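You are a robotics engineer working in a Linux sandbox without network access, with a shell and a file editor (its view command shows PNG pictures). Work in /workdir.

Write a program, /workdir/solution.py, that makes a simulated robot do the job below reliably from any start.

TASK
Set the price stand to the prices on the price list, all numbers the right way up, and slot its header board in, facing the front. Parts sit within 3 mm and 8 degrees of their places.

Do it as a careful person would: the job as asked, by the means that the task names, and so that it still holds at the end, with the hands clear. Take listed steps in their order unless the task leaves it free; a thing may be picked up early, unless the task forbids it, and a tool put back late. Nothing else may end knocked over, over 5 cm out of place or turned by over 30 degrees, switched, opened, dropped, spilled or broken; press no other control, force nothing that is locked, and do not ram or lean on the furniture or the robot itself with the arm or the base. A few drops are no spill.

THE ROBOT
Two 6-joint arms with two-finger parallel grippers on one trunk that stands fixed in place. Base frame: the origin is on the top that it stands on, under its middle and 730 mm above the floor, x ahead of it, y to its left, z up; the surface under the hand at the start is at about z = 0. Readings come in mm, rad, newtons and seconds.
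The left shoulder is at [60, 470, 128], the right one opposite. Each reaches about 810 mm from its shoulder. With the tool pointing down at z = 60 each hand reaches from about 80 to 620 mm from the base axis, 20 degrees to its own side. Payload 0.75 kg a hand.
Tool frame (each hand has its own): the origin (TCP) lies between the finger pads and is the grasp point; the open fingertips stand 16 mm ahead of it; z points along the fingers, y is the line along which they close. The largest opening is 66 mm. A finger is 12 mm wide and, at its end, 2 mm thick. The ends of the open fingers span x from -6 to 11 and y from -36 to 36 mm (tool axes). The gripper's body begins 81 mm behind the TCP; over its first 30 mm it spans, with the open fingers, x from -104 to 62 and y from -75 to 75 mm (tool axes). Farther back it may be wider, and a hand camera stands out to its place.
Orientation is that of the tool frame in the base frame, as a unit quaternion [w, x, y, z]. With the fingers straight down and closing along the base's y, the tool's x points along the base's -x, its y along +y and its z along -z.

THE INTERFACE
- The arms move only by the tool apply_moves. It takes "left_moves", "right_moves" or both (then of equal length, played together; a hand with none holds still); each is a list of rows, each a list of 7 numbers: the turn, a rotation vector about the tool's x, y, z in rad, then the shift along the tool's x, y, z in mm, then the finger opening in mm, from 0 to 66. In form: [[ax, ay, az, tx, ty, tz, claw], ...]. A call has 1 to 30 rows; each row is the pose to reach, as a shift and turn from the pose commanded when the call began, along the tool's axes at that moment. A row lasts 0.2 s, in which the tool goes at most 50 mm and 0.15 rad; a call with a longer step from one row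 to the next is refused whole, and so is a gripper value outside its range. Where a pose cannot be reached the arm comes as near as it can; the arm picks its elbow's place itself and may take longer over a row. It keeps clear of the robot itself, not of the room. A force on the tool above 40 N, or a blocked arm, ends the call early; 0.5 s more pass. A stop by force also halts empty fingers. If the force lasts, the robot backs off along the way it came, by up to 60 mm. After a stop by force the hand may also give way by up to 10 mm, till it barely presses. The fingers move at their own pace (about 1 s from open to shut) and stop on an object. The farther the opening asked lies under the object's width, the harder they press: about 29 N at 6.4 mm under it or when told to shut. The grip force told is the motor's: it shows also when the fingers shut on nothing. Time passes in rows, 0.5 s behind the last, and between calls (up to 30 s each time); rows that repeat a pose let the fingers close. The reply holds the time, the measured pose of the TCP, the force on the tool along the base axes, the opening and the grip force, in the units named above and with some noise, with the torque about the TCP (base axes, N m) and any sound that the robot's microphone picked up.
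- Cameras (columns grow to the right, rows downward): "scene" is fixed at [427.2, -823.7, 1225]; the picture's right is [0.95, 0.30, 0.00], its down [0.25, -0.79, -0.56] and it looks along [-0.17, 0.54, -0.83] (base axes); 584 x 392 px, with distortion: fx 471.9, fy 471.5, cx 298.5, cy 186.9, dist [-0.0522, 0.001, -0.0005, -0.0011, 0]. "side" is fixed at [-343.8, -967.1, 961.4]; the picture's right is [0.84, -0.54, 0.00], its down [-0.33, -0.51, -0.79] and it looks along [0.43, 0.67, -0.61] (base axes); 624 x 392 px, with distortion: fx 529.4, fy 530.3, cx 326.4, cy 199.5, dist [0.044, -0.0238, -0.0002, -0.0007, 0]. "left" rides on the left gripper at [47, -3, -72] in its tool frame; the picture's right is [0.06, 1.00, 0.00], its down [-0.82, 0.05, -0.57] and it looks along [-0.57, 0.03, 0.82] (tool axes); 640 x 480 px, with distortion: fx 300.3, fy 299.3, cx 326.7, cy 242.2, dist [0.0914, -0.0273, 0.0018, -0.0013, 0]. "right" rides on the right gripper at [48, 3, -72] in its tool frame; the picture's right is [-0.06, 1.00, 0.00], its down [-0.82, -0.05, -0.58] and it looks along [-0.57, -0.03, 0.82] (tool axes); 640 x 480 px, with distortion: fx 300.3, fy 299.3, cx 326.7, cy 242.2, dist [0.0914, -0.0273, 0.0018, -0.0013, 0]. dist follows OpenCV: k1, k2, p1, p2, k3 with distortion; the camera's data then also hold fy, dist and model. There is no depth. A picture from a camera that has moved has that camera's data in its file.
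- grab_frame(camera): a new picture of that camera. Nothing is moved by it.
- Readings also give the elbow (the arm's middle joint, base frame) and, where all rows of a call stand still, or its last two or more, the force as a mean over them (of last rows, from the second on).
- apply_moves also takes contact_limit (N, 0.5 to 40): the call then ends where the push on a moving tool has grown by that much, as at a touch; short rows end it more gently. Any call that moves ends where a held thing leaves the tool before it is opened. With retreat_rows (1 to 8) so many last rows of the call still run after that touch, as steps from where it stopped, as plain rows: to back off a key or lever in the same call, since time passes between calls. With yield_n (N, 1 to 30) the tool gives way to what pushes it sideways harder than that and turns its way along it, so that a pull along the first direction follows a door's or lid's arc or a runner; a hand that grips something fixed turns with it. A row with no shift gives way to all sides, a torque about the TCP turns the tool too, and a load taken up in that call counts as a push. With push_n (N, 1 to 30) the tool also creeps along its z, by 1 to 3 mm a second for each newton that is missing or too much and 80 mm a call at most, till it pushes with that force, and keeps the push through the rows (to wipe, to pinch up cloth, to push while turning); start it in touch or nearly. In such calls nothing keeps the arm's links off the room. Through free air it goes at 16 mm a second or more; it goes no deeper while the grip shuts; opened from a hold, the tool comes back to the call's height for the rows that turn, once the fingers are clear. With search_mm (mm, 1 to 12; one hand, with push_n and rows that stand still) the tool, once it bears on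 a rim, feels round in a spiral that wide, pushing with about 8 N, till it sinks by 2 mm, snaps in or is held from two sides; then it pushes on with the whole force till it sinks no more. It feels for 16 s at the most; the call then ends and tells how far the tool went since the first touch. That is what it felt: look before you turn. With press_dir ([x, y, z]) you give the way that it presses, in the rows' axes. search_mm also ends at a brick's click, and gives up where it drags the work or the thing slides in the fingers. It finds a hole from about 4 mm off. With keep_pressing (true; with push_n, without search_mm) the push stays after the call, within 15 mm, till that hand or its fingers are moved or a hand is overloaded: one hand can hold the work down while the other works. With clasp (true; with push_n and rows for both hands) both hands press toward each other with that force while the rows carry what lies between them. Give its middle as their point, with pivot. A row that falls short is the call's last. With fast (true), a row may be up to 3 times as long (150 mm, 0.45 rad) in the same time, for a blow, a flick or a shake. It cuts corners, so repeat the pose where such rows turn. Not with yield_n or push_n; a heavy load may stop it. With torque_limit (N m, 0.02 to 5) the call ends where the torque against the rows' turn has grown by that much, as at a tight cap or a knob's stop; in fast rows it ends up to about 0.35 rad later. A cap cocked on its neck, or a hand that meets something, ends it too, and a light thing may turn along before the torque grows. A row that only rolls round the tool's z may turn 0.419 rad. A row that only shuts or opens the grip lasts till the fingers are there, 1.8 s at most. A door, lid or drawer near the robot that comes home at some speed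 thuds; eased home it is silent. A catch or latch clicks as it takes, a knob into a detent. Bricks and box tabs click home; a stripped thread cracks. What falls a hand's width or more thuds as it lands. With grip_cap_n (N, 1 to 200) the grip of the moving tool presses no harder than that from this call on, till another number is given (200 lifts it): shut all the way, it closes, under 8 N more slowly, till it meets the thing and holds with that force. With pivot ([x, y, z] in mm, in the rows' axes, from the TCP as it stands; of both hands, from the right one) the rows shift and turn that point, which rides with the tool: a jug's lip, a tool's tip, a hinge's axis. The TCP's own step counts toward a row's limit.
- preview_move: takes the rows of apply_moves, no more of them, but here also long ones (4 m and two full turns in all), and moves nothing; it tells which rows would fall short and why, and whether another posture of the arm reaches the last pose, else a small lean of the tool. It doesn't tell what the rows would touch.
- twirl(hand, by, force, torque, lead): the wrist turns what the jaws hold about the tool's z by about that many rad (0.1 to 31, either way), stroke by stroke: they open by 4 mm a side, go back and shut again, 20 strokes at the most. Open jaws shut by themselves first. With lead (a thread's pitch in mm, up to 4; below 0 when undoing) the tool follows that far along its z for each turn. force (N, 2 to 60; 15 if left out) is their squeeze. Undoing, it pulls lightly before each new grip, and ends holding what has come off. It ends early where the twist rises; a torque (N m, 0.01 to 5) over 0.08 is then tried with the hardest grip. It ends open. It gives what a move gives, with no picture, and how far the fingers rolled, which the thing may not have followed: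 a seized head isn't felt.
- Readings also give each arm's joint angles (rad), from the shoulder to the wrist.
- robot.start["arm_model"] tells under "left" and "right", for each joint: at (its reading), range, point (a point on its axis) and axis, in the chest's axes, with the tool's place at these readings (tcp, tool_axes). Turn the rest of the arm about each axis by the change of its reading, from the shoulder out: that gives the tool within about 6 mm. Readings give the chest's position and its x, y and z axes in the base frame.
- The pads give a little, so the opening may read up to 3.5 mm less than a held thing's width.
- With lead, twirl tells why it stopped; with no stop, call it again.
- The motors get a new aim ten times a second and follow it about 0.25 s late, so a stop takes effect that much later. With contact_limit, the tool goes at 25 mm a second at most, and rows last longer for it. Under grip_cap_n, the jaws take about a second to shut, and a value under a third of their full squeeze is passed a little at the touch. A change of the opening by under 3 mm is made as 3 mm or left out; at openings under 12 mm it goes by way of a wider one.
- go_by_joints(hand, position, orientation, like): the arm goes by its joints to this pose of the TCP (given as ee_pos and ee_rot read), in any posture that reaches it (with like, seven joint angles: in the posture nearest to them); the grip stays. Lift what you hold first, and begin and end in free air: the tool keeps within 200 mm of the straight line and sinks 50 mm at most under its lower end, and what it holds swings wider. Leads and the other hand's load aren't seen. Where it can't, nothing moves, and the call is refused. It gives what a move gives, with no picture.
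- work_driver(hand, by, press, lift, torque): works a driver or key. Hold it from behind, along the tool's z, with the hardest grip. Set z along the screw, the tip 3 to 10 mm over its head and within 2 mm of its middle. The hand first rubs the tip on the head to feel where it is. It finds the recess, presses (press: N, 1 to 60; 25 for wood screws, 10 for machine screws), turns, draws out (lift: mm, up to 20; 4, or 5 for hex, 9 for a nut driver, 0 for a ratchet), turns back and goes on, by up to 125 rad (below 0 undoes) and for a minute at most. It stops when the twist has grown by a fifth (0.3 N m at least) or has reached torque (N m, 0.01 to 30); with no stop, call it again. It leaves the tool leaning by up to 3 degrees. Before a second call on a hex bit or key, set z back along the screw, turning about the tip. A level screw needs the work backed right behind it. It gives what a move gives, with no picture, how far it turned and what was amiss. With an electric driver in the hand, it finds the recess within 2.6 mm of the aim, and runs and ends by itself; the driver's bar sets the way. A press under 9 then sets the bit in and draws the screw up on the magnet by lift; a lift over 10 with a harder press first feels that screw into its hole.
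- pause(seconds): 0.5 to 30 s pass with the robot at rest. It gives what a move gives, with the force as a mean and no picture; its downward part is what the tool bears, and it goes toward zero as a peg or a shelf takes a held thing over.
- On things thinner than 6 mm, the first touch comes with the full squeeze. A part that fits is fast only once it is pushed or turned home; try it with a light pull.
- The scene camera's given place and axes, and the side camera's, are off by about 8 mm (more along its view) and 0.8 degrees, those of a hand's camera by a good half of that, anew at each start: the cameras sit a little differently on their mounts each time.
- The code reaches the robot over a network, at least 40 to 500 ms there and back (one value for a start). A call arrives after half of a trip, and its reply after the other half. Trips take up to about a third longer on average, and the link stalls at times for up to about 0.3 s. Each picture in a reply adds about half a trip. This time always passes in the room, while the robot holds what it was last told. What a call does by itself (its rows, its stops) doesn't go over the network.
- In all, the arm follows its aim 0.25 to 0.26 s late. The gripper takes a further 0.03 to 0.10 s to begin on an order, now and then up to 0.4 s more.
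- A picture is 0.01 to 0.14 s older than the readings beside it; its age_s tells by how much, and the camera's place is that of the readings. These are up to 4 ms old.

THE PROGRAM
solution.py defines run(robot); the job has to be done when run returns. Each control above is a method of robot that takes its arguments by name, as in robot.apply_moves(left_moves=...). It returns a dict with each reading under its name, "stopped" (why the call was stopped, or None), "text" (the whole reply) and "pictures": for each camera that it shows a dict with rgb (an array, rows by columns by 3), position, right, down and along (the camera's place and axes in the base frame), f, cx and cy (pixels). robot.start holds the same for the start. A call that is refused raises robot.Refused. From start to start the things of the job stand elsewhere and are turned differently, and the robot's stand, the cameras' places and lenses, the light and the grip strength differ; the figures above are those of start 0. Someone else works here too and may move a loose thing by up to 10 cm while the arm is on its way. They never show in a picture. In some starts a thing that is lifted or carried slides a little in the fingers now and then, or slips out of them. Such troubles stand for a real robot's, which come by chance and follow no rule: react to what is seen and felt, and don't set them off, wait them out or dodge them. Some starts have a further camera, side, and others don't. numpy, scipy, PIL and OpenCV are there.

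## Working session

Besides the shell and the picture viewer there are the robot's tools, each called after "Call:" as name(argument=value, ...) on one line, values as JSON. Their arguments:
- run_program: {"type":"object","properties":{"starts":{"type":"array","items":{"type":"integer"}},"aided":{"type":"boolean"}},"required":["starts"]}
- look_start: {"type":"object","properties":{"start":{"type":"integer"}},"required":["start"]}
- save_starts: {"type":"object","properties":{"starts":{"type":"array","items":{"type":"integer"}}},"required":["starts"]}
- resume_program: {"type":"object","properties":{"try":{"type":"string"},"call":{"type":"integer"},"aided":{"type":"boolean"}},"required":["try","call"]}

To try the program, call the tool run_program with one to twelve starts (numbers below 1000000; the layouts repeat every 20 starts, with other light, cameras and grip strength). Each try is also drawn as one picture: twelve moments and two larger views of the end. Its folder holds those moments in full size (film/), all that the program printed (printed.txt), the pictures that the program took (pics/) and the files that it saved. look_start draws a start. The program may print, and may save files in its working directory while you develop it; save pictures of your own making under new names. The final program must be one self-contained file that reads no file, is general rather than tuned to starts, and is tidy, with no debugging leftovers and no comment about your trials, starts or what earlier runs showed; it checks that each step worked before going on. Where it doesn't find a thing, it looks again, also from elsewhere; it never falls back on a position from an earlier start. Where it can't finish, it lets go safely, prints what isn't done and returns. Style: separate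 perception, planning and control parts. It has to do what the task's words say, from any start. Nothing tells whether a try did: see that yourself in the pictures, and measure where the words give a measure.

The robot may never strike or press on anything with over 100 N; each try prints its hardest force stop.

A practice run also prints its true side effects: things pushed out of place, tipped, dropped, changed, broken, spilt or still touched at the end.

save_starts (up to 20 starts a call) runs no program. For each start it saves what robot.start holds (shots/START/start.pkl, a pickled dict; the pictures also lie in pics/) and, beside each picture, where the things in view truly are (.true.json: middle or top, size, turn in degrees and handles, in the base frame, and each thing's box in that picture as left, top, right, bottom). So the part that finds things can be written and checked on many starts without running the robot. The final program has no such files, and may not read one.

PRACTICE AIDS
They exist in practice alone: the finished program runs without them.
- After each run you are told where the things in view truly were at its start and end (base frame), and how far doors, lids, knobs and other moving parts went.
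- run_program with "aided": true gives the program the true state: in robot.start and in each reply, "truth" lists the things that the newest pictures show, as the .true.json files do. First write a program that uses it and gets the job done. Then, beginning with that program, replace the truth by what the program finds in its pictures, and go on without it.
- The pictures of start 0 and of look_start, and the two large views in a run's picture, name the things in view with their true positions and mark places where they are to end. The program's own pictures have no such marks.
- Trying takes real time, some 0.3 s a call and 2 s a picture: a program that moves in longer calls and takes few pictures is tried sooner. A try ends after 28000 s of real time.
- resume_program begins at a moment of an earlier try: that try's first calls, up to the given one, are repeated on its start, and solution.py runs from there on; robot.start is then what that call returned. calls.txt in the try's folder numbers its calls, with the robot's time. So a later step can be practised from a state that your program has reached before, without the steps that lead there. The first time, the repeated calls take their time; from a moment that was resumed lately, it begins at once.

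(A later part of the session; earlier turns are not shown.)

```bash
cd /workdir && cat parts/00_head.py parts/10_geometry.py parts/20_pictures.py parts/37_list.py
```

```text
"""Sets a price stand to the prices on the price list and slots its header board in.

Lengths are in mm and angles in rad. Poses are 4x4 matrices in the base frame unless
their name says otherwise.
"""
import copy
import itertools
import math
from contextlib import suppress
from dataclasses import dataclass, field
from functools import cache, cached_property

import cv2
import numpy as np
from numpy.linalg import norm
from scipy.ndimage import binary_opening
from scipy.optimize import linear_sum_assignment
from scipy.spatial.transform import Rotation
# ======================================================================
# Geometry
# ======================================================================

UP = np.array([0.0, 0.0, 1.0])
DEG = math.pi / 180


def pose(rotation=None, position=(0, 0, 0)):
    """A 4x4 rigid transform."""
    out = np.eye(4)
    if rotation is not None:
        out[:3, :3] = rotation
    out[:3, 3] = position
    return out


def turn(vector):
    return cv2.Rodrigues(np.array(vector, float))[0]


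def turn_vector(rotation):
    skew = np.array([rotation[2, 1] - rotation[1, 2], rotation[0, 2] - rotation[2, 0],
                     rotation[1, 0] - rotation[0, 1]]) / 2
    sine, cosine = norm(skew), (np.trace(rotation) - 1) / 2
    if cosine < -0.99:
        return Rotation.from_matrix(rotation).as_rotvec()
    return skew if sine < 1e-12 else skew * math.atan2(sine, cosine) / sine


def shift(x=0.0, y=0.0, z=0.0):
    return pose(None, (x, y, z))


def flat_pose(x, y, yaw, z=0.0):
    return pose(turn((0, 0, yaw)), (x, y, z))


def yaw_of(frame):
    return math.atan2(frame[1, 0] - frame[0, 1], frame[0, 0] + frame[1, 1])


def tilt_of(frame):
    return math.acos(np.clip(frame[2, 2], -1, 1))


def inverse(frame):
    return pose(frame[:3, :3].T, -frame[:3, :3].T @ frame[:3, 3])


def twist(vector):
    """The transform of a 6-vector: rotation vector, then shift."""
    return pose(turn(vector[:3]), vector[3:6])


def untwist(frame):
    return np.concatenate([turn_vector(frame[:3, :3]), frame[:3, 3]])


def adjoint(frame):
    """Turns a twist that is given in `frame` into the same motion in that frame's parent."""
    x, y, z = frame[:3, 3]
    out = np.zeros((6, 6))
    out[:3, :3] = out[3:, 3:] = frame[:3, :3]
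    out[3:, :3] = np.array([[0, -z, y], [z, 0, -x], [-y, x, 0]]) @ frame[:3, :3]
    return out


def raised(frame, height):
    return shift(0, 0, height) @ frame


def between(one, other, part):
    step = turn_vector(one[:3, :3].T @ other[:3, :3])
    return pose(one[:3, :3] @ turn(part * step), (1 - part) * one[:3, 3] + part * other[:3, 3])


def apart(one, other):
    """The distance and the angle between two poses."""
    return norm(one[:3, 3] - other[:3, 3]), norm(turn_vector(one[:3, :3].T @ other[:3, :3]))


def close(one, other, distance, degrees):
    gap, angle = apart(one, other)
    return gap <= distance and angle <= degrees * DEG


def spread(turning, shifting):
    """The covariance of a twist, from standard deviations in degrees and mm."""
    return np.diag(np.concatenate([np.broadcast_to(turning, 3) * DEG, np.broadcast_to(shifting, 3)]) ** 2)


def spread_about(frame, turning, shifting):
    """The same for a twist about the origin and along the axes of `frame`."""
    return adjoint(frame) @ spread(turning, shifting) @ adjoint(frame).T


def blend(place, doubt, measured, information):
    """A pose and its covariance after a measurement of it."""
    doubt = np.linalg.inv(np.linalg.inv(doubt) + information)
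    return place @ twist(doubt @ information @ untwist(inverse(place) @ measured)), doubt


def carry(frame, points):
    return np.asarray(points, float) @ frame[:3, :3].T + frame[:3, 3]


def unit(vectors):
    return vectors / np.maximum(norm(vectors, axis=-1, keepdims=True), 1e-12)


def wrap(angle):
    return (angle + math.pi) % (2 * math.pi) - math.pi


def nearest_rotation(matrix):
    u, _, v = np.linalg.svd(matrix)
    return u @ v


def grid(*axes):
    return np.stack(np.meshgrid(*axes, indexing="ij"), -1).reshape(-1, len(axes)).astype(float)


class Solid:
    """The convex body between two polygons whose corners correspond."""

    def __init__(self, bottom, top):
        self.corners, count = np.vstack([bottom, top]).astype(float), len(bottom)
        self.faces = [tuple(range(count)), tuple(range(count, 2 * count))]
        self.faces += [(k, (k + 1) % count, count + (k + 1) % count, count + k) for k in range(count)]
        first, second, third = (self.corners[[face[k] for face in self.faces]] for k in range(3))
        self.middle = self.corners.mean(0)
        self.radius = norm(self.corners - self.middle, axis=1).max()
        normals = unit(np.cross(second - first, third - second))
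        self.normals = normals * np.sign((normals * (first - self.middle)).sum(1, keepdims=True))
        self.offsets = (self.normals @ self.corners.T).max(1)

    @classmethod
    def box(cls, low, high):
        ring = ((low[0], low[1]), (high[0], low[1]), (high[0], high[1]), (low[0], high[1]))
        return cls(*([(x, y, z) for x, y in ring] for z in (low[2], high[2])))

    @classmethod
    def octagon(cls, half_width, height):
        ring = [turn((0, 0, angle * DEG))[:, 0] * half_width / math.cos(22.5 * DEG) for angle in np.arange(22.5, 360, 45)]
        return cls(ring, ring + height * UP)

    @cached_property
    def wire(self):
        """Points along all edges."""
        spacing = np.clip(self.radius / 9, 4, 14)
        return np.vstack([np.linspace(a, b, 2 + int(math.dist(a, b) / spacing))[1:-1] for a, b, _, _ in self.ridges()]
                         + [self.corners])

    def distance(self, points):
        """Distance to the nearest face's plane; negative inside."""
        return (points @ self.normals.T - self.offsets).max(-1)

    def hides(self, points, eye, margin):
        """Whether the body, grown by the margin, lies between the points and the eye."""
        gap = self.offsets + margin - points @ self.normals.T
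        rate = (eye - points) @ self.normals.T
        crossing = gap / np.where(np.abs(rate) < 1e-9, 1e-9, rate)
        enters = np.where(rate < 0, crossing, 0).max(1)
        leaves = np.where(rate >= 0, crossing, 1).min(1)
        return np.maximum(enters, 0) < np.minimum(leaves, 1)

    def ridges(self):
        """Each edge's two ends and the normals of its two faces."""
        sides = {}
        for normal, face in zip(self.normals, self.faces):
            for ends in zip(face, face[1:] + face[:1]):
                sides.setdefault(tuple(sorted(ends)), []).append(normal)
        return [(self.corners[a], self.corners[b], *normals) for (a, b), normals in sides.items()]


class Kinematics:
    """One arm. Its six angles are waist, upper arm and elbow pitch, forearm roll,
    wrist pitch and wrist roll, all zero with the arm stretched out along x."""

    USED = [0, 1, 3, 4, 5, 6]
    AXES = np.array([[0, 0, 1], [0, 1, 0], [0, 1, 0], [1, 0, 0], [0, 1, 0], [1, 0, 0]], float)
    FLANGE = np.array([[0, 0, 1], [0, 1, 0], [-1, 0, 0]], float)

    def __init__(self, model, chest_height):
        point, axis = np.array(model["point"])[self.USED], np.array(model["axis"])[self.USED]
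        tool_axes = np.array(model["tool_axes"]).T
        self.shoulder = point[1] + chest_height * UP
        self.upper, self.fore = norm(point[2] - point[1]), norm(point[4] - point[2])
        self.hand = (np.array(model["tcp"]) - point[4]) @ tool_axes
        angles = self.solve(pose(tool_axes, np.array(model["tcp"]) + chest_height * UP))
        self.sign = np.sign((self.chain(angles)[2] * axis).sum(1))
        self.zero = wrap(angles - self.sign * np.array(model["at"])[self.USED])
        self.limits = np.sort(self.sign[:, None] * np.array(model["range"])[self.USED] + self.zero[:, None])

    def from_readings(self, readings):
        return self.zero + self.sign * np.array(readings)[self.USED]

    def chain(self, angles):
        """The tool's pose, and a point on each joint's axis and that axis."""
        rotation, position = np.eye(3), self.shoulder
        points, axes = [], []
        for angle, axis, length in zip(angles, self.AXES, (0, self.upper, self.fore, 0, 0, 0)):
            points.append(position)
            axes.append(rotation @ axis)
            rotation = rotation @ turn(axis * angle)
            position = position + length * rotation[:, 0]
        rotation = rotation @ self.FLANGE
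        return pose(rotation, position + rotation @ self.hand), np.array(points), np.array(axes)

    def tool(self, angles):
        return self.chain(angles)[0]

    def slack(self, angles):
        """How much farther the arm could stretch."""
        return self.upper + self.fore - math.hypot(self.upper + self.fore * math.cos(angles[2]),
                                                   self.fore * math.sin(angles[2]))

    def solve(self, tool):
        """The angles for a pose, elbow up; for a pose out of reach, the stretched arm's."""
        wrist = carry(tool, -self.hand) - self.shoulder
        waist = math.atan2(wrist[1], wrist[0])
        bend = math.acos(np.clip((wrist @ wrist - self.upper ** 2 - self.fore ** 2)
                                 / (2 * self.upper * self.fore), -1, 1))
        lift = (-math.atan2(wrist[2], math.hypot(wrist[0], wrist[1]))
                - math.atan2(self.fore * math.sin(bend), self.upper + self.fore * math.cos(bend)))
        rest = (turn((0, 0, waist)) @ turn((0, lift + bend, 0))).T @ tool[:3, :3] @ self.FLANGE.T
        return np.array([waist, lift, bend, math.atan2(rest[1, 0], -rest[2, 0]),
                         math.acos(np.clip(rest[0, 0], -1, 1)), math.atan2(rest[0, 1], rest[0, 2])])
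# ======================================================================
# Perception: pictures, and fitting a model's edges to them
# ======================================================================

RED, GREEN, BLUE = np.eye(3)
WOOD_SHADE = np.array([1.2, 0.8, 0.0])


class View:
    """One picture and its lens; `robot` lists the loads and arm parts that may be in the way."""

    def __init__(self, picture):
        self.rgb = np.asarray(picture["rgb"], np.float32)
        self.focal = np.array([picture["f"], picture.get("fy", picture["f"])])
        self.centre = np.array([picture["cx"], picture["cy"]])
        self.distortion = np.array(picture.get("dist", np.zeros(5)), float)
        axes = np.column_stack([picture["right"], picture["down"], picture["along"]])
        self.told = pose(nearest_rotation(axes), picture["position"])
        self.camera = self.told
        self.covered = np.zeros(self.rgb.shape[:2], np.uint8)
        self.white = np.ones(3, np.float32)
        self.robot = []

    @cached_property
    def smooth(self):
        return cv2.GaussianBlur(self.rgb, (0, 0), 0.7)

    def _tint(self, one, other):
        balanced = cv2.GaussianBlur(self.rgb / self.white, (0, 0), 1.2)
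        return (balanced[..., one] - balanced[..., other]) / (balanced[..., one] + balanced[..., other] + 8)

    @cached_property
    def redness(self):
        return self._tint(0, 1)

    @cached_property
    def woodness(self):
        """Per pixel, from 0 for grey, cream or black to 1 for brown."""
        return np.clip((self.redness - 0.04) / 0.06, 0, 1)

    @cached_property
    def creaminess(self):
        """Per pixel, from 0 for grey, brown, green or black to 1 for cream, in light or shade."""
        lit, yellowness = self.smooth[..., 1] > 0.1 * np.percentile(self.smooth[::4, ::4, 1], 85), self._tint(1, 2)
        glaring = self.smooth[..., :2].min(2) > 250
        return (np.clip((yellowness - 0.015) / 0.02, glaring, 1) * (lit & (self.redness > -0.02))
                * np.clip((0.06 + 0.3 * yellowness - self.redness) / 0.03, 0, 1))

    def project(self, points):
        """Pixels of points that are given in the camera's frame."""
        flat = np.clip(points[..., :2] / np.maximum(points[..., 2:], 1e-3), -50, 50)
        x, y = flat[..., 0], flat[..., 1]
        k1, k2, p1, p2, _ = self.distortion
        square = np.minimum(x * x + y * y, 2.0)
        scale = 1 + k1 * square + k2 * square ** 2
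        return np.stack([x * scale + 2 * p1 * x * y + p2 * (square + 2 * x * x),
                         y * scale + 2 * p2 * x * y + p1 * (square + 2 * y * y)], -1) * self.focal + self.centre

    def pixels(self, points):
        """Pixels of points that are given in the base frame."""
        return self.project(carry(inverse(self.camera), points))

    def rays(self, pixels):
        """Lines of sight in the camera's frame, scaled to depth 1."""
        matrix = np.array([[self.focal[0], 0, self.centre[0]], [0, self.focal[1], self.centre[1]], [0, 0, 1]])
        flat = cv2.undistortPoints(np.array(pixels, float).reshape(-1, 1, 2), matrix, self.distortion)[:, 0]
        return np.column_stack([flat, np.ones(len(flat))])

    def at_height(self, pixels, height):
        """Where lines of sight meet a level plane."""
        ways, eye = self.rays(pixels) @ self.camera[:3, :3].T, self.camera[:3, 3]
        return eye + ways * ((height - eye[2]) / np.minimum(ways[:, 2:], -1e-3))

    def silhouette(self, solids):
        """The pixels that some (solid, pose) take up."""
        mask = np.zeros_like(self.covered)
        for solid, place in solids:
            points = carry(inverse(self.camera) @ place, solid.wire)
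            if (points[:, 2] > 20).any():
                cv2.fillConvexPoly(mask, cv2.convexHull(self.project(points[points[:, 2] > 20]).astype(np.int32)), 1)
        return mask

    def shows(self, pixels, margin=2):
        height, width = self.covered.shape
        u, v = pixels[..., 0], pixels[..., 1]
        inside = (u >= margin) & (u <= width - 1 - margin) & (v >= margin + 1) & (v <= height - 1 - margin)
        return inside & (self.covered[np.clip(v, 0, height - 1).astype(int), np.clip(u, 0, width - 1).astype(int)] == 0)


def colour_cast(views):
    """A camera's colour of grey, which is what most of its pictures show."""
    colours = np.vstack([view.smooth[::8, ::8][view.covered[::8, ::8] == 0] for view in views])
    colours = colours[colours[:, 1] > 0.8 * np.median(colours[:, 1])]
    return np.median(colours / colours[:, 1:2], 0)


def sample(image, pixels):
    """The image's values at any array of pixel positions."""
    flat = np.asarray(pixels, np.float32).reshape(-1, 2)
    count = len(flat)
    padded = np.zeros((count // 1024 + 1, 1024, 2), np.float32)
    padded.reshape(-1, 2)[:count] = flat
    values = cv2.remap(image, padded, None, cv2.INTER_LINEAR, borderMode=cv2.BORDER_REPLICATE)
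    return values.reshape((-1,) + image.shape[2:])[:count].reshape(pixels.shape[:-1] + image.shape[2:])


def disc(size):
    return cv2.getStructuringElement(cv2.MORPH_ELLIPSE, (size, size))


def standardised(values):
    """Rows with zero mean and unit length, so that dot products are correlations."""
    return unit(values - values.mean(-1, keepdims=True))


PRINTED, OUTLINE, CREASE, STROKE = range(4)
< truncated lines 365-424 >
...nts[index], pixels[index]
    along = unit(view.project(points + 0.1 * edges.along[index] @ seen_as[:3, :3].T) - pixels)
    normals = np.column_stack([-along[:, 1], along[:, 0]])
    side = (normals * (view.project(points + 0.1 * edges.rising[index] @ seen_as[:3, :3].T) - pixels)).sum(1)
    normals[side < 0] *= -1

    steps = np.arange(-reach - 3.5, reach + 3.6, 0.5)
    patch = (pixels[:, None, None] + steps[:, None, None] * normals[:, None, None]
             + np.array([-1.5, 0, 1.5])[:, None] * along[:, None, None])
    profile = (sample(view.smooth, patch).mean(2) * edges.colour[index, None]).sum(-1)
    slope = profile[:, 8:-4] - profile[:, 4:-8]
    ridge = profile[:, 6:-6] - (profile[:, 12:] + profile[:, :-12]) / 2 - np.abs(profile[:, 12:] - profile[:, :-12]) / 2
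    signed = edges.rising[index].any(1)[:, None]
    response = np.where((edges.kind[index] == STROKE)[:, None], ridge, np.where(signed, slope, np.abs(slope)))

    before, at, after = response[:, :-2], response[:, 1:-1], response[:, 2:]
    free = view.shows(patch[:, 7:-7, 1], 1)
    strengths = np.where((at >= before) & (at > after) & (at > 2.5) & free, at, 0)
    offsets = steps[7:-7] + 0.25 * (before - after) / np.minimum(before - 2 * at + after, -1e-3)
    best = np.argsort(-strengths, 1)[:, :3]
    return Matches(index, pixels, normals, np.take_along_axis(offsets, best, 1), np.take_along_axis(strengths, best, 1))


def pixel_slopes(view, seen_as, points):
    """Pixels of model points, and how they move with a twist of the model in its own frame."""
    moves = np.concatenate([np.cross(np.eye(3), points[:, None]) * 1e-4,
                            np.broadcast_to(np.eye(3) * 1e-2, (len(points), 3, 3))], 1)
    pixels = view.project(carry(seen_as, points))
    moved = view.project(carry(seen_as, points[:, None] + moves))
    return pixels, (moved - pixels[:, None]) / np.repeat([1e-4, 1e-2], 3)[:, None]


@dataclass
class Fit:
    """A model's pose in a camera's frame, with the information matrix of a twist of it."""
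    seen_as: np.ndarray
    information: np.ndarray
    visible: np.ndarray
    agreeing: np.ndarray

    @property
    def share(self):
        return len(self.agreeing) / max(len(self.visible), 1)

    def information_with(self, doubt):
        """The information that is left with some further covariance."""
        return np.linalg.solve(np.eye(6) + self.information @ doubt, self.information)


def fit_edges(view, edges, guess, doubt, reaches, screens=(), start=None):
    """Refines the pose `guess`, of covariance `doubt`, with ever shorter searches."""
    seen_as, stiffness = guess if start is None else start, np.linalg.inv(doubt)
    for reach in reaches:
        found = match_edges(view, edges, seen_as, reach, screens)
        if len(found.index) < 6:
            return Fit(seen_as, np.zeros((6, 6)), found.index, found.index[:0])
        rows = np.arange(len(found.index))
        trust = np.minimum(found.strengths / 12, 1) * found.strengths / np.maximum(found.strengths[:, :1], 1e-6)
        for scale in np.maximum(reach * np.array([0.6, 0.4, 0.25, 0.15]), 0.6):
            pixels, slopes = pixel_slopes(view, seen_as, edges.points[found.index])
            slopes = (slopes * found.normals[:, None]).sum(-1)
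            misses = found.offsets - ((pixels - found.pixels) * found.normals).sum(1)[:, None]
            weights = trust / (1 + (misses / (1.5 * scale)) ** 2) ** 2
            choice = weights.argmax(1)
            miss, weight = misses[rows, choice], weights[rows, choice] / scale ** 2
            information = slopes.T @ (slopes * weight[:, None])
            pull = slopes.T @ (weight * miss) + stiffness @ untwist(inverse(seen_as) @ guess)
            seen_as = seen_as @ twist(np.linalg.solve(information + stiffness, pull))
    near = np.abs(miss) < np.maximum(1.2, edges.play * norm(slopes[:, 3:], axis=1))
    return Fit(seen_as, information, found.index, found.index[near & (trust[rows, choice] > 0.15)])


def doubt_of(seen_as, camera_doubt):
    """The covariance that a camera's own doubt gives to the pose of a thing it sees."""
    transfer = adjoint(inverse(seen_as))
    return transfer @ camera_doubt @ transfer.T


def gather(views, images, points, normal):
    """The images' mean at points of a surface, each view weighed by how finely it shows them."""
    total, weights = 0.0, 0.0
    for view, image in zip(views, images):
        seen = carry(inverse(view.camera), points)
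        pixels = view.project(seen)
        fineness = np.maximum((view.camera[:3, 3] - points) @ normal, 0) * 9e4 / np.maximum(seen[..., 2], 60) ** 3
        weight = fineness * (view.shows(pixels) & (seen[..., 2] > 40))
        total, weights = total + weight * sample(image, pixels), weights + weight
    return (total / (weights + 0.02)).astype(np.float32)


class Shape:
    """A large thing of known shape that stands level on the table. Its `probes` are points
    at which its `evidence` counts for or against it."""

    screens = ()
    FACE, REST_HEIGHT = UP, 0.0

    def track(self, view, place, doubt, reaches, screens=()):
        """Fits the thing near where it is thought to be; None if it isn't there."""
        guess = inverse(view.camera) @ place
        screens = [(solid, inverse(place) @ where, margin) for solid, where, margin in screens]
        fit = fit_edges(view, self.edges, guess, doubt, reaches, [*self.screens, *screens])
        return fit if self.proves(fit) else None

    def candidates(self, views, count):
        """The poses at which the probes gather the most evidence."""
        cell = 4.0
        border = math.ceil(norm(self.probes[:, :2], axis=1).max() / cell)
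        xs, ys = np.arange(60, 720, cell), np.arange(-560, 560, cell)
        wide = [axis[0] + cell * (np.arange(len(axis) + 2 * border) - border) for axis in (xs, ys)]
        images = [self.evidence(view) for view in views]
        maps = {height: cv2.blur(gather(views, images, grid(*wide, [height + self.REST_HEIGHT]), self.FACE)
                                 .reshape(len(wide[0]), -1), (3, 3)) for height in set(self.probes[:, 2])}
        peaks = []
        for yaw in np.arange(0, 360, 4) * DEG:
            cells = np.round(carry(flat_pose(0, 0, yaw), self.probes)[:, :2] / cell).astype(int) + border
            score = np.zeros((len(xs), len(ys)), np.float32)
            for (i, j), height, weight in zip(cells, self.probes[:, 2], self.probe_weights):
                cv2.scaleAdd(maps[height][i:i + len(xs), j:j + len(ys)], float(weight), score, score)
            i, j = np.unravel_index(score.argmax(), score.shape)
            peaks.append((score[i, j], xs[i], ys[j], yaw, self.REST_HEIGHT))
        chosen = []
        for score, *peak in sorted(peaks, reverse=True):
            if score > 0 and not any(close(flat_pose(*peak), other, 30, 10) for other in chosen):
                chosen.append(flat_pose(*peak))
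        return chosen[:count]
# ======================================================================
# Perception: the price list and the header board
# ======================================================================

def flattened(sights, frame, size, step):
    """The ink on a rectangle that lies round the origin of `frame`, from 0 to 1 and upright,
    taken from the sight (view, seen_as) that shows all of it best; None if none does."""
    xs, ys = (np.arange(-length / 2, length / 2, step) for length in size)
    points = grid(xs, -ys, [0]).reshape(len(xs), len(ys), 3).swapaxes(0, 1)
    options = [(view, view.project(carry(seen_as @ frame, points))) for view, seen_as in sights]
    options = [(view, pixels) for view, pixels in options if view.shows(pixels).all()]
    if not options:
        return None
    view, pixels = max(options, key=lambda option: np.linalg.svd(
        [np.diff(option[1], axis=axis).mean((0, 1)) for axis in (0, 1)], compute_uv=False)[1])
    shade = sample(view.smooth, pixels)[..., 1]
    return np.clip(1 - shade / np.percentile(shade, 85), 0, 1)


def signature(ink, size):
    """An inked figure cut out and scaled to a standard size, and its width over its height."""
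    x, y, width, height = cv2.boundingRect((ink > 0.5 * ink.max()).astype(np.uint8))
    figure = cv2.resize(ink[y:y + height, x:x + width], size, interpolation=cv2.INTER_AREA)
    return standardised(cv2.GaussianBlur(figure, (0, 0), 0.8).ravel()), width / height


def likeness(one, other):
    return one[0] @ other[0] - 0.5 * abs(math.log(one[1] / other[1]))


class PriceList(Shape):
    """The leaning card. Its frame lies on the table under its lower edge, y to the back;
    on its SHEET, y runs up the card."""

    NAME = "price list"
    HALF_WIDTH, LENGTH, LEAN = 210.5, 301.0, 30 * DEG
    SHEET = pose(turn((math.pi / 2 - LEAN, 0, 0))) @ shift(0, 4, 0)
    FACE = np.array([-0.87, 0, 0.5])
    LINES, RULE = (211.5, 168.0, 124.5, 81.0), 241.8
    DIGIT_COLUMNS, NAME_MIDDLE, NAME_SIZE = (105.5, 82.5, 59.5, 36.5), -97.0, (172.0, 40.0)

    def __init__(self):
        across, up, face = self.SHEET[:3, :3].T
        corners = carry(self.SHEET, [(x * self.HALF_WIDTH, y, 0) for y in (0, self.LENGTH) for x in (-1, 1)])
        strokes = [(-180, self.RULE, 180, self.RULE, 40)] + [(x, y - 10, x, y + 2, 3) for y in self.LINES
                                                             for x in (160.8, 171.2)]
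        self.edges = Edges(rectangle(corners[0], corners[1] - corners[0], corners[2] - corners[0], 12, 1, RED)
                           + [(*carry(self.SHEET, [(x0, y0, 0), (x1, y1, 0)]), count, STROKE, np.zeros(3), -GREEN, [face])
                              for x0, y0, x1, y1, count in strokes])
        prices = grid(self.DIGIT_COLUMNS[:3], self.LINES, [0])
        words = np.vstack([grid([-165, -145, -125, 140, 163], self.LINES, [0]), grid([-160, -100, -20], [268], [0])])
        self.probes = carry(self.SHEET, np.vstack([prices, words])).round()
        self.probe_weights = np.repeat([2.0, -1.0], [len(prices), len(words)])
        self.solid = Solid(*([low, high, high * (1, 1.5, 0)] for low, high in zip(corners[:2], corners[2:])))
        self.solids = [self.solid]
        self.digits = []
        for loops in DIGIT_OUTLINES:
            canvas = np.zeros((240, 240), np.float32)
            cv2.fillPoly(canvas, [np.round(loop * (10, -10.8) + 120).astype(np.int32) for loop in loops], 1)
            self.digits.append(signature(canvas, (14, 20)))

    def evidence(self, view):
        """Red print on white counts for, black print against."""
        ground = cv2.morphologyEx(view.smooth, cv2.MORPH_CLOSE, np.ones((21, 21))) / view.white
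        white = (ground[..., 1] > 60) & (ground[..., 2] > 0.85 * ground[..., 0])
        ink = (view.smooth[..., 1] < 0.65 * ground[..., 1]) & white
        return cv2.GaussianBlur(ink * np.where(view.redness > 0.15, 1, -1).astype(np.float32), (0, 0), 4)

    def proves(self, fit):
        rule = self.edges.kind == STROKE
        return fit.share > 0.6 and len(fit.agreeing) >= 50 and rule[fit.agreeing].sum() >= 20

    def name(self, sights, line):
        ink = flattened(sights, self.SHEET @ shift(self.NAME_MIDDLE, line), self.NAME_SIZE, 1.0)
        return None if ink is None or ink.max() < 0.3 else signature(ink, (60, 14))

    def price(self, sights, line):
        """A line's digits from the units up; None unless all are clear."""
        digits = []
        for column in self.DIGIT_COLUMNS:
            ink = flattened(sights, self.SHEET @ shift(column, line), (23, 40), 0.5)
            if ink is None:
                return None
            if (ink > 0.3).mean() < 0.08:
                break
            figure = signature(ink, (14, 20))
            scores = np.array([likeness(figure, digit) for digit in self.digits])
            if scores.max() < max(0.7, np.sort(scores)[-2] + 0.04):
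                return None
            digits.append(int(scores.argmax()))
        return digits or None


def read_prices(list_sights, stand_sights):
    """The digit for each hole (row, column), by matching the stand's labels to the list's
    names; None unless everything could be read."""
    names = [LIST.name(list_sights, line) for line in LIST.LINES]
    prices = [LIST.price(list_sights, line) for line in LIST.LINES]
    labels = [flattened(stand_sights, STAND.label(row), np.subtract(STAND.LABEL, 4), 0.4) for row in range(STAND.ROWS)]
    if any(item is None for item in names + prices + labels):
        return None
    scores = np.array([[likeness(signature(label, (60, 14)), name) for name in names] for label in labels])
    rows, lines = linear_sum_assignment(-scores)
    if scores[rows, lines].min() < 0.45:
        return None
    return {(int(row), column): digit for row, line in zip(rows, lines) for column, digit in enumerate(prices[line])}


class Board(Shape):
    """The header board. Its frame lies in the foot of its tab, y to the back."""

    NAME = "header board"
    HALF_LENGTH, HALF_THICKNESS, HEIGHT, TAB_HALF_LENGTH, TAB_HEIGHT = 80.0, 2.5, 62.0, 60.0, 12.0
    REST_HEIGHT = 8.0

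    def __init__(self):
        length, thickness = self.HALF_LENGTH, self.HALF_THICKNESS
        self.solid = Solid.box((-length, -thickness, self.TAB_HEIGHT), (length, thickness, self.HEIGHT))
        self.tab = Solid.box((-self.TAB_HALF_LENGTH, -thickness, 0), (self.TAB_HALF_LENGTH, thickness, self.TAB_HEIGHT))
        self.solids = [self.solid, self.tab]
        self.holder = Solid.box((-75, -25, -self.REST_HEIGHT), (75, 25, 10))
        sheet = rectangle((2.2 - length, -thickness - 0.2, self.TAB_HEIGHT + 2.2), (155.6, 0, 0), (0, 0, 45.6), 4, 1, GREEN)
        self.edges = Edges(sheet + [(a, b, max(2, round(math.dist(a, b) / 6)), OUTLINE, one + other, GREEN, [one, other])
                                    for a, b, one, other in self.solid.ridges() if max(a[2], b[2]) > self.TAB_HEIGHT])
        face, foot = grid(np.linspace(-72, 72, 9), [-3], [18, 37, 56]), grid(np.linspace(-70, 70, 9), [-16], [10])
        self.probes, self.probe_weights = np.vstack([face, foot]), np.repeat([1.0, -2.0], [len(face), len(foot)])

    def evidence(self, view):
        return view.creaminess - view.woodness

    def proves(self, fit):
        sides = np.bincount(self.edges.group[fit.agreeing], minlength=4)[:4]
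        sheet = (self.edges.kind[fit.visible] == PRINTED).sum()
        return sides.sum() > 0.8 * sheet and sides[:2].min() >= 12 and sides[2:].max() >= 6


class BoardTop(Shape):
    """The board's upper edge: all of it that a camera sees whose fingers straddle it."""

    def __init__(self):
        self.solids = BOARD.solids
        corner = np.array([-BOARD.HALF_LENGTH, -BOARD.HALF_THICKNESS, BOARD.HEIGHT])
        self.edges = Edges(rectangle(corner, corner * (-2, 0, 0), corner * (0, -2, 0), 2.5, -1, WOOD_SHADE))

    def proves(self, fit):
        return fit.share > 0.6 and np.bincount(self.edges.group[fit.agreeing], minlength=2)[:2].min() >= 10


LIST, BOARD = PriceList(), Board()
BOARD_TOP = BoardTop()
```

```bash
cd /workdir && sed -n 112,180p parts/20_pictures.py; cat parts/40_world.py parts/45_scene.py
```

```text
    """Rows with zero mean and unit length, so that dot products are correlations."""
    return unit(values - values.mean(-1, keepdims=True))


PRINTED, OUTLINE, CREASE, STROKE = range(4)


class Edges:
    """Points along a model's edges.

    PRINTED edges and bright STROKEs lie in one face. An OUTLINE counts where just one
    of its two faces is seen, a CREASE where both are. `colour` weighs red, green and
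    blue into a value that rises toward `rising`, or either way where that is zero.
    The true edges may lie off the model's by its `play`.
    """

    def __init__(self, lines, play=0.0):
        self.play, rows = play, []
        for group, (start, end, count, kind, rising, colour, faces) in enumerate(lines):
            start, end = np.array(start, float), np.array(end, float)
            for part in (np.arange(count) + 1) / (count + 1):
                rows.append((start + part * (end - start), unit(end - start), kind, rising, colour,
                             faces[0], faces[-1], group))
        (self.points, self.along, self.kind, self.rising, self.colour,
         self.face, self.other_face, self.group) = (np.array(column) for column in zip(*rows))

    def facing(self, eye):
        sight = unit(eye - self.points)
        one, other = (sight * self.face).sum(1), (sight * self.other_face).sum(1)
        least, most = np.minimum(one, other), np.maximum(one, other)
        return np.where(self.kind == OUTLINE, (least < 0) & (most > 0.08), least > 0.15)


def rectangle(corner, first, second, spacing, inward, colour):
    """The four PRINTED lines of a rectangle whose normal is first x second."""
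    corner, first, second = (np.array(v, float) for v in (corner, first, second))
    normal = unit(np.cross(first, second))
    sides = [(corner, first, second), (corner + second, first, -second),
             (corner, second, first), (corner + first, second, -first)]
    return [(start, start + run, max(1, round(norm(run) / spacing)), PRINTED, inward * unit(across), colour, [normal])
            for start, run, across in sides]


@dataclass
class Matches:
    """For each edge point in view, the strongest edges of the picture across it."""
    index: np.ndarray
    pixels: np.ndarray
    normals: np.ndarray
    offsets: np.ndarray
    strengths: np.ndarray


def match_edges(view, edges, seen_as, reach, screens=()):
    """Searches `reach` pixels across the edges of a model that lies at `seen_as` in the
    camera's frame. Screens are (solid, its pose in the model's frame, margin)."""
    eye = inverse(seen_as)[:3, 3]
    points = carry(seen_as, edges.points)
    pixels = view.project(points)
    usable = edges.facing(eye) & (points[:, 2] > 20) & view.shows(pixels, 3)
    for solid, place, margin in screens:
        local = inverse(place)
        usable[usable] = ~solid.hides(carry(local, edges.points[usable]), carry(local, eye), margin)
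    index = np.flatnonzero(usable)
    points, pixels = points[index], pixels[index]
    along = unit(view.project(points + 0.1 * edges.along[index] @ seen_as[:3, :3].T) - pixels)
    normals = np.column_stack([-along[:, 1], along[:, 0]])
    side = (normals * (view.project(points + 0.1 * edges.rising[index] @ seen_as[:3, :3].T) - pixels)).sum(1)
    normals[side < 0] *= -1
# ======================================================================
# Perception: a map of the table, estimated together with the arms' errors
# ======================================================================

class ArmModel:
    """Where an arm's tool and camera truly are at given joint readings. The errors are
    six joint offsets, a twist of the arm's foot and a twist of its hand."""

    SIZE = 18

    def __init__(self, kinematics, mount):
        self.kinematics, self.mount = kinematics, mount
        self.shoulder = pose(None, kinematics.shoulder)
        self.set_errors(np.zeros(self.SIZE))
        self.stiffness = np.diag(1 / np.repeat([0.06, 0.06, 0.015, 5, 0.02, 3], 3) ** 2)
        for waist, lift, bend, roll in grid((-0.8, 0.8), (0.0, 0.6), (1.0, 1.7), (-1.5, 1.5)):
            tool, slopes = self.slopes(np.array([waist, lift - 0.9, bend, 0, 2.47 - lift - bend, roll]))
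            fingertip = (adjoint(inverse(tool)) @ slopes)[3:] / 25
            self.stiffness += fingertip.T @ fingertip

    def set_errors(self, errors):
        self.errors = errors
        self.foot = self.shoulder @ twist(errors[6:12]) @ inverse(self.shoulder)
        self.hand = twist(errors[12:])
        self.from_foot, self.from_hand = inverse(self.foot), inverse(self.hand)

    def tool(self, angles):
        return self.foot @ self.kinematics.tool(angles + self.errors[:6]) @ self.hand

    def angles(self, tool):
        return self.kinematics.solve(self.from_foot @ tool @ self.from_hand) - self.errors[:6]

    def slopes(self, angles):
        """The tool's pose, and its twist in the base frame per unit of each error."""
        tool, points, axes = self.kinematics.chain(angles + self.errors[:6])
        tool = self.foot @ tool @ self.hand
        joints = adjoint(self.foot) @ np.hstack([axes, np.cross(points, axes)]).T
        return tool, np.hstack([joints, adjoint(self.shoulder), adjoint(tool)])


ON_TABLE = spread((0.05, 0.05, 60), (500, 500, 0.1))
VIEW_DOUBT = spread(0.2, 0.8)
FIT_DOUBT = spread(0.1, 0.2)


@dataclass(eq=False)
class Thing:
    """A thing on the table. Its kind is a block's digit or a name; `leeway` is the
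    covariance with which it may lie off the pose `rest`."""
    kind: object
    rest: np.ndarray
    leeway: np.ndarray

    def __post_init__(self):
        self.place, self.present = self.rest, True


@dataclass(eq=False)
class Shot:
    """What one picture showed, as (thing, pose in the camera's frame, information)."""
    model: ArmModel
    angles: np.ndarray
    sightings: list = field(default_factory=list)
    slip: np.ndarray = field(default_factory=lambda: np.zeros(6))

    @property
    def tool(self):
        return self.model.tool(self.angles) @ twist(self.slip)

    @property
    def camera(self):
        return self.tool @ self.model.mount

    def add(self, thing, fit):
        self.sightings.append((thing, fit.seen_as, fit.information_with(FIT_DOUBT)))


def levelled(frame, height=0.0):
    return flat_pose(frame[0, 3], frame[1, 3], yaw_of(frame), height)


class World:
    """A least-squares estimate of all things' places and both arms' errors."""

    GATE = 30.0

    def __init__(self, models):
        self.models, self.things, self.shots = models, [], []
        self.adjust()

    def _columns(self):
        columns, start = {}, 0
        for item, size in [(model, model.SIZE) for model in self.models] + [(thing, 6) for thing in self.things]:
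            columns[item], start = np.arange(start, start + size), start + size
        return columns, start

    def _equations(self, shot):
        """A shot's normal equations, with the slip of its own camera solved out."""
        tool, slopes = shot.model.slopes(shot.angles)
        to_camera = inverse(tool @ twist(shot.slip) @ shot.model.mount)
        moves = np.hstack([adjoint(tool), slopes])
        count = len(shot.sightings)
        jacobian = np.hstack([np.vstack([-adjoint(inverse(thing.place)) @ moves for thing, _, _ in shot.sightings]),
                              np.eye(6 * count)]).reshape(count, 6, -1)
        misses = np.array([untwist(inverse(seen_as) @ to_camera @ thing.place) for thing, seen_as, _ in shot.sightings])
        information = np.array([sighting[2] for sighting in shot.sightings])
        stiffness, weights, own = np.linalg.inv(VIEW_DOUBT), np.ones(count), jacobian[..., :6]
        for _ in range(3):
            weighted = (information * weights[:, None, None] @ own).reshape(-1, 6).T
            loose = np.linalg.solve(weighted @ own.reshape(-1, 6) + 1e-3 * stiffness, -weighted @ misses.ravel())
            left = misses + own @ loose
            weights = 1 / (1 + np.einsum("ki,kij,kj->k", left, information, left) / 25)
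        weighted = (information * weights[:, None, None] @ jacobian).reshape(6 * count, -1).T
        matrix, pull = weighted @ jacobian.reshape(6 * count, -1), -weighted @ misses.ravel()
        pull[:6] -= stiffness @ shot.slip
        slip = np.linalg.solve(matrix[:6, :6] + stiffness, np.column_stack([pull[:6], matrix[:6, 6:]]))
        return matrix[6:, 6:] - matrix[6:, :6] @ slip[:, 1:], pull[6:] - matrix[6:, :6] @ slip[:, 0], slip

    def adjust(self, rounds=1):
        self.columns, size = self._columns()
        for _ in range(rounds):
            matrix, pull, slips = np.zeros((size, size)), np.zeros(size), []
            parts = [(self.columns[model], model.stiffness, -model.stiffness @ model.errors) for model in self.models]
            for thing in self.things:
                stiffness = np.linalg.inv(thing.leeway)
                parts.append((self.columns[thing], stiffness, stiffness @ untwist(inverse(thing.place) @ thing.rest)))
            for shot in self.shots:
                if shot.sightings:
                    columns = np.concatenate([self.columns[shot.model]] + [self.columns[s[0]] for s in shot.sightings])
                    *part, slip = self._equations(shot)
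                    parts.append((columns, *part))
                    slips.append((shot, columns, slip))
            for columns, part_matrix, part_pull in parts:
                matrix[np.ix_(columns, columns)] += part_matrix
                pull[columns] += part_pull
            self.covariance = np.linalg.inv(matrix)
            step = self.covariance @ pull
            for model in self.models:
                model.set_errors(model.errors + step[self.columns[model]])
            for thing in self.things:
                thing.place = thing.place @ twist(step[self.columns[thing]])
            for shot, columns, slip in slips:
                shot.slip = shot.slip + slip[:, 0] - slip[:, 1:] @ step[columns]

    def camera_doubt(self, shot):
        """The covariance of a shot's camera, before what it shows is taken into account."""
        tool, slopes = shot.model.slopes(shot.angles)
        slopes, columns = adjoint(inverse(tool @ shot.model.mount)) @ slopes, self.columns[shot.model]
        return slopes @ self.covariance[np.ix_(columns, columns)] @ slopes.T + 4 * VIEW_DOUBT

    def enter(self, shot, finds):
        """Maps finds (kind, Fit); each joins a known thing that it can well be."""
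        known = [thing for thing in self.things if thing.present]
        new = [Thing(kind, levelled(shot.camera @ fit.seen_as), ON_TABLE) for kind, fit in finds]
        for thing, (_, fit) in zip(new, finds):
            shot.add(thing, fit)
        self.things += new
        self.adjust(2)
        pairs = [(one, other) for one in new for other in known
                 if one.kind == other.kind and close(one.place, other.place, 50, 20)]
        same = max((self._pairing(pairs, first) for first in pairs), key=lambda result: result[0], default=(0, {}))[1]
        shot.sightings = [(same.get(thing, thing), *rest) for thing, *rest in shot.sightings]
        self.things = [thing for thing in self.things if thing not in same]
        self.adjust()
        return [same.get(thing, thing) for thing in new]

    def _pairing(self, pairs, first):
        """Takes the `first` pair to be one thing, then ever the pair that fits best."""
        difference = np.zeros((len(pairs), 3, len(self.covariance)))
        for rows, (one, other) in zip(difference, pairs):
            rows[:, self.columns[one][2:5]], rows[:, self.columns[other][2:5]] = np.eye(3), -np.eye(3)
        difference = difference.reshape(3 * len(pairs), -1)
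        doubt = difference @ self.covariance @ difference.T + np.diag(np.tile([1.5 * DEG, 1, 1], len(pairs)) ** 2)
        gaps = np.concatenate([untwist(inverse(other.place) @ one.place)[2:5] for one, other in pairs])
        rows = {pair: slice(3 * k, 3 * k + 3) for k, pair in enumerate(pairs)}
        merit, same, choices = 0.0, {}, [first]
        while choices:
            misfits = [gaps[rows[pair]] @ np.linalg.solve(doubt[rows[pair], rows[pair]], gaps[rows[pair]])
                       for pair in choices]
            if min(misfits) > self.GATE:
                break
            one, other = choices[np.argmin(misfits)]
            merit, same[one], taken = merit + self.GATE - min(misfits), other, rows[one, other]
            gain = doubt[:, taken] @ np.linalg.inv(doubt[taken, taken])
            gaps, doubt = gaps - gain @ gaps[taken], doubt - gain @ doubt[taken]
            choices = [(one, other) for one, other in pairs if one not in same and other not in same.values()]
        return merit, same
class Scene:
    """What is known of the table: the map, the pictures behind it, and the work done so far."""

    LEEWAY = {STAND: ON_TABLE, BOARD: spread((1, 0.2, 60), (500, 500, 0.3))}

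    def __init__(self, models):
        self.world, self.table = World(models), Table()
        self.sights = []
        self.fixtures = {}
        self.list_place = None
        self.seated = {}
        self.holder_place = None

    @property
    def stand(self):
        return self.fixtures[STAND].place

    @property
    def blocks(self):
        return [thing for thing in self.world.things if thing.present and not isinstance(thing.kind, Shape)]

    def views(self, count=0):
        """The latest pictures, with the best estimate of where they were taken from."""
        for view, shot in self.sights[-count:]:
            view.camera = shot.camera
        return [view for view, _ in self.sights[-count:]]

    def solids(self, but=(), stand=None):
        """All that is on the table, as (solid, pose); `stand` supposes another place for the stand."""
        solids = [(BLOCK.solid, thing.place) for thing in self.blocks if thing not in but]
        if STAND in self.fixtures:
            stand = self.stand if stand is None else stand
            solids += [((BOARD if hole == SLOT else BLOCK).solid, stand @ STAND.seat(hole))
                       for hole in self.seated if hole not in but]
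            solids += [(step, stand) for step in STAND.solids if STAND not in but]
        if BOARD in self.fixtures and BOARD not in but:
            solids.append((BOARD.solid, self.fixtures[BOARD].place))
        for solid, place in ((BOARD.holder, self.holder_place), (LIST.solid, self.list_place)):
            if place is not None:
                solids.append((solid, place))
        return solids

    def obstacles(self, but=()):
        return self.solids(but) + self.table.clutter()

    def track(self, shape, view, place, doubt, reaches):
        """Fits a large thing near a place, leaving out what other things hide of it."""
        screens = [(solid, raised(where, -1.4) if solid is BLOCK.solid else where, 1.0)
                   for solid, where in self.solids(stand=place if shape is STAND else None) + view.robot
                   if solid not in shape.solids]
        return (STAND.filled(frozenset(self.seated)) if shape is STAND else shape).track(view, place, doubt, reaches, screens)

    def take_in(self, view, shot):
        """Adds a picture to the map, and returns the blocks that it shows."""
        self.world.shots.append(shot)
        self.sights = self.sights[-23:] + [(view, shot)]
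        view.camera = shot.camera
        doubt = self.world.camera_doubt(shot)
        for shape in list(self.fixtures):
            self._follow(shape, view, shot, doubt)
        self.world.adjust()
        view.camera = shot.camera
        finds = []
        for digit, _, fit in BLOCK.find(view):
            place = view.camera @ fit.seen_as
            height_doubt = math.sqrt(doubt_of(fit.seen_as, doubt)[5, 5]) + (norm(fit.seen_as[:3, 3]) / 150) ** 2
            if abs(place[2, 3]) < 1.5 + 3 * height_doubt and tilt_of(place) < 14 * DEG and not self._on_stand(view, place):
                finds.append((digit, fit))
        seen = self.world.enter(shot, finds)
        view.camera = shot.camera
        for thing in self.blocks:
            if thing not in seen and any(close(thing.place, other.place, 20, 180) for other in seen):
                thing.present = False
        self.table.take_in(view, self.solids())
        return seen

    def _on_stand(self, view, place):
        """Whether the line of sight to a block's foot meets the stand."""
        if STAND not in self.fixtures:
            return False
        foot, eye = carry(inverse(self.stand), [place[:3, 3] * (1, 1, 0) + UP, view.camera[:3, 3]])
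        return any(step.hides(foot[None], eye, 0.0)[0] for step in STAND.solids)

    def _follow(self, shape, view, shot, camera_doubt):
        """Sights a fixture again; if it has been shifted, it is mapped anew."""
        thing = self.fixtures[shape]
        guess = inverse(view.camera) @ thing.place
        doubt = doubt_of(guess, camera_doubt)
        fit = self.track(shape, view, thing.place, doubt + spread((0.1, 0.1, 1.5), (3, 3, 0.1)), (12, 8, 4, 2))
        if fit is None or fit.share < 0.75:
            return
        miss = untwist(inverse(guess) @ fit.seen_as)
        if miss @ np.linalg.solve(doubt + np.linalg.inv(fit.information + np.eye(6) * 1e-2), miss) > 40:
            thing = self.map_anew(shape, view.camera @ fit.seen_as)
        shot.add(thing, fit)

    def map_anew(self, shape, place):
        if shape in self.fixtures:
            self.fixtures[shape].present = False
        self.fixtures[shape] = Thing(shape, levelled(place, shape.REST_HEIGHT), self.LEEWAY[shape])
        self.world.things.append(self.fixtures[shape])
        if shape is BOARD:
            self.holder_place = self.fixtures[shape].place
        for thing in self.blocks:
            thing.present = shape.solids[0].distance(carry(inverse(place) @ thing.place, 5 * UP)) > 7
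        return self.fixtures[shape]

    def find(self, shape, count=0):
        """Looks for a large thing anywhere in the latest pictures, together and then one by one."""
        sights = self.sights[-len(self.views(count)):]
        return self._find_in(shape, sights) or (len(sights) > 1 and any(self._find_in(shape, [one]) for one in sights))

    def _find_in(self, shape, sights):
        views = [view for view, _ in sights]
        trials = [[self.track(shape, view, place, spread((1.5, 1.5, 4), (9, 9, 4)), (16, 10, 6, 3, 2))
                   for view in views] for place in shape.candidates(views, 5)]
        fits = max(trials, key=lambda fits: sum(len(fit.agreeing) * fit.share ** 6 for fit in fits if fit), default=[])
        good = [(view, shot, fit) for (view, shot), fit in zip(sights, fits) if fit and fit.share > 0.8]
        if sum(len(fit.agreeing) for _, _, fit in good) < 70:
            return False
        view, _, fit = max(good, key=lambda sight: len(sight[2].agreeing) / norm(sight[2].seen_as[:3, 3]))
        place = view.camera @ fit.seen_as
        if shape is LIST:
            self.list_place = levelled(place)
            return True
        thing = self.map_anew(shape, place)
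        for view, shot, fit in good:
            if close(view.camera @ fit.seen_as, place, 15, 6):
                shot.add(thing, fit)
        self.world.adjust(3)
        return True

    def prices(self):
        views = self.views()
        fits = [(view, LIST.track(view, self.list_place, spread(1.5, 6), (12, 6, 3, 2))) for view in views]
        return read_prices([(view, fit.seen_as) for view, fit in fits if fit and fit.share > 0.75],
                           [(view, seen_as) for view, shot in self.sights
                            for thing, seen_as, _ in shot.sightings if thing.kind is STAND])

    def as_last_seen(self, thing):
        """A thing's place according to the latest picture alone; None if it isn't in it."""
        shot = self.sights[-1][1]
        for other, seen_as, information in shot.sightings:
            if other is thing:
                return blend(thing.place, spread((0.3, 0.3, 1), (1.5, 1.5, 0.7)), shot.camera @ seen_as, information)[0]
        return None

    def stand_as_last_seen(self):
        return self.as_last_seen(self.fixtures[STAND])

    def block_as_last_seen(self, thing):
        if thing.kind is not STRAY:
            return self.as_last_seen(thing)
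        place, _, fit = refit_stray(self.views(1)[0], thing.place, spread_about(shift(*BLOCK.MIDDLE), 1.5, 1.2),
                                    self.solids([thing]), (9, 6, 3, 2))
        return place if len(fit.agreeing) >= 12 and fit.share > 0.55 else None

    def _cream_solids(self):
        return self.solids([STAND]) + [(STAND.label_solid, self.stand @ STAND.label(row)) for row in range(STAND.ROWS)]

    def suspects(self):
        """Where the latest picture shows something cream that may be a fallen block."""
        view, points = self.views(1)[0], []
        mask = (stray_evidence(view, self._cream_solids()) > 0.5).astype(np.uint8)
        _, labels, stats, middles = cv2.connectedComponentsWithStats(cv2.morphologyEx(mask, cv2.MORPH_OPEN, disc(7)))
        thickness = 2 * cv2.distanceTransform(mask, cv2.DIST_L2, 3)
        for label, middle in enumerate(middles[1:], 1):
            ray = np.vstack([view.at_height([middle], height) for height in range(70, 13, -2)])
            feet = carry(inverse(self.stand), ray - BLOCK.MIDDLE)
            point = next(iter(ray[np.any([step.distance(feet) < 0 for step in STAND.solids], 0)]), ray[-1])
            scale = carry(inverse(view.camera), point)[2] / view.focal[0]
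            if (scale < 1.4 and 100 < stats[label, cv2.CC_STAT_AREA] * scale ** 2 < 3000
                    and thickness[labels == label].max() * scale > 8 and self.table.is_clear_at(point)):
                points.append(point)
        return points

    def map_stray(self, point, count):
        """Maps the block, if it is one, that the latest pictures show near a point."""
        place = fit_stray(self.views(count), point, self.solids(), self._cream_solids())
        if place is not None and all(solid.distance(carry(inverse(where) @ place, BLOCK.MIDDLE)) > 3
                                     for solid, where in self.solids()):
            self.world.things.append(Thing(STRAY, place, FIT_DOUBT))

    def unseat(self, hole):
        """Has a seated block count as one that lies about."""
        del self.seated[hole]
        self.world.things.append(Thing(STRAY, self.stand @ STAND.seat(hole), FIT_DOUBT))
        return self.world.things[-1]

    def block_in_hole(self, hole):
        """Whether the latest picture shows the right digit seated in a hole."""
        view, stand, digit = self.sights[-1][0], self.stand_as_last_seen(), self.seated[hole]
        if stand is None:
            return False
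        seat = stand @ STAND.seat(hole)
        screens = [(solid, inverse(seat) @ place, 0.0) for solid, place in self.solids([hole])
                   if solid is BLOCK.solid] + [(Solid.box((-60, -60, 0), (60, 60, STAND.HOLE_DEPTH)), np.eye(4), 1.0)]
        fit = BLOCK.track(view, digit, inverse(view.camera) @ seat, spread(3, 3), screens=screens)
        return (fit is not None and close(view.camera @ fit.seen_as, seat, 2.2, 5)
                and BLOCK.read(view, fit.seen_as).argmax() == digit)
```

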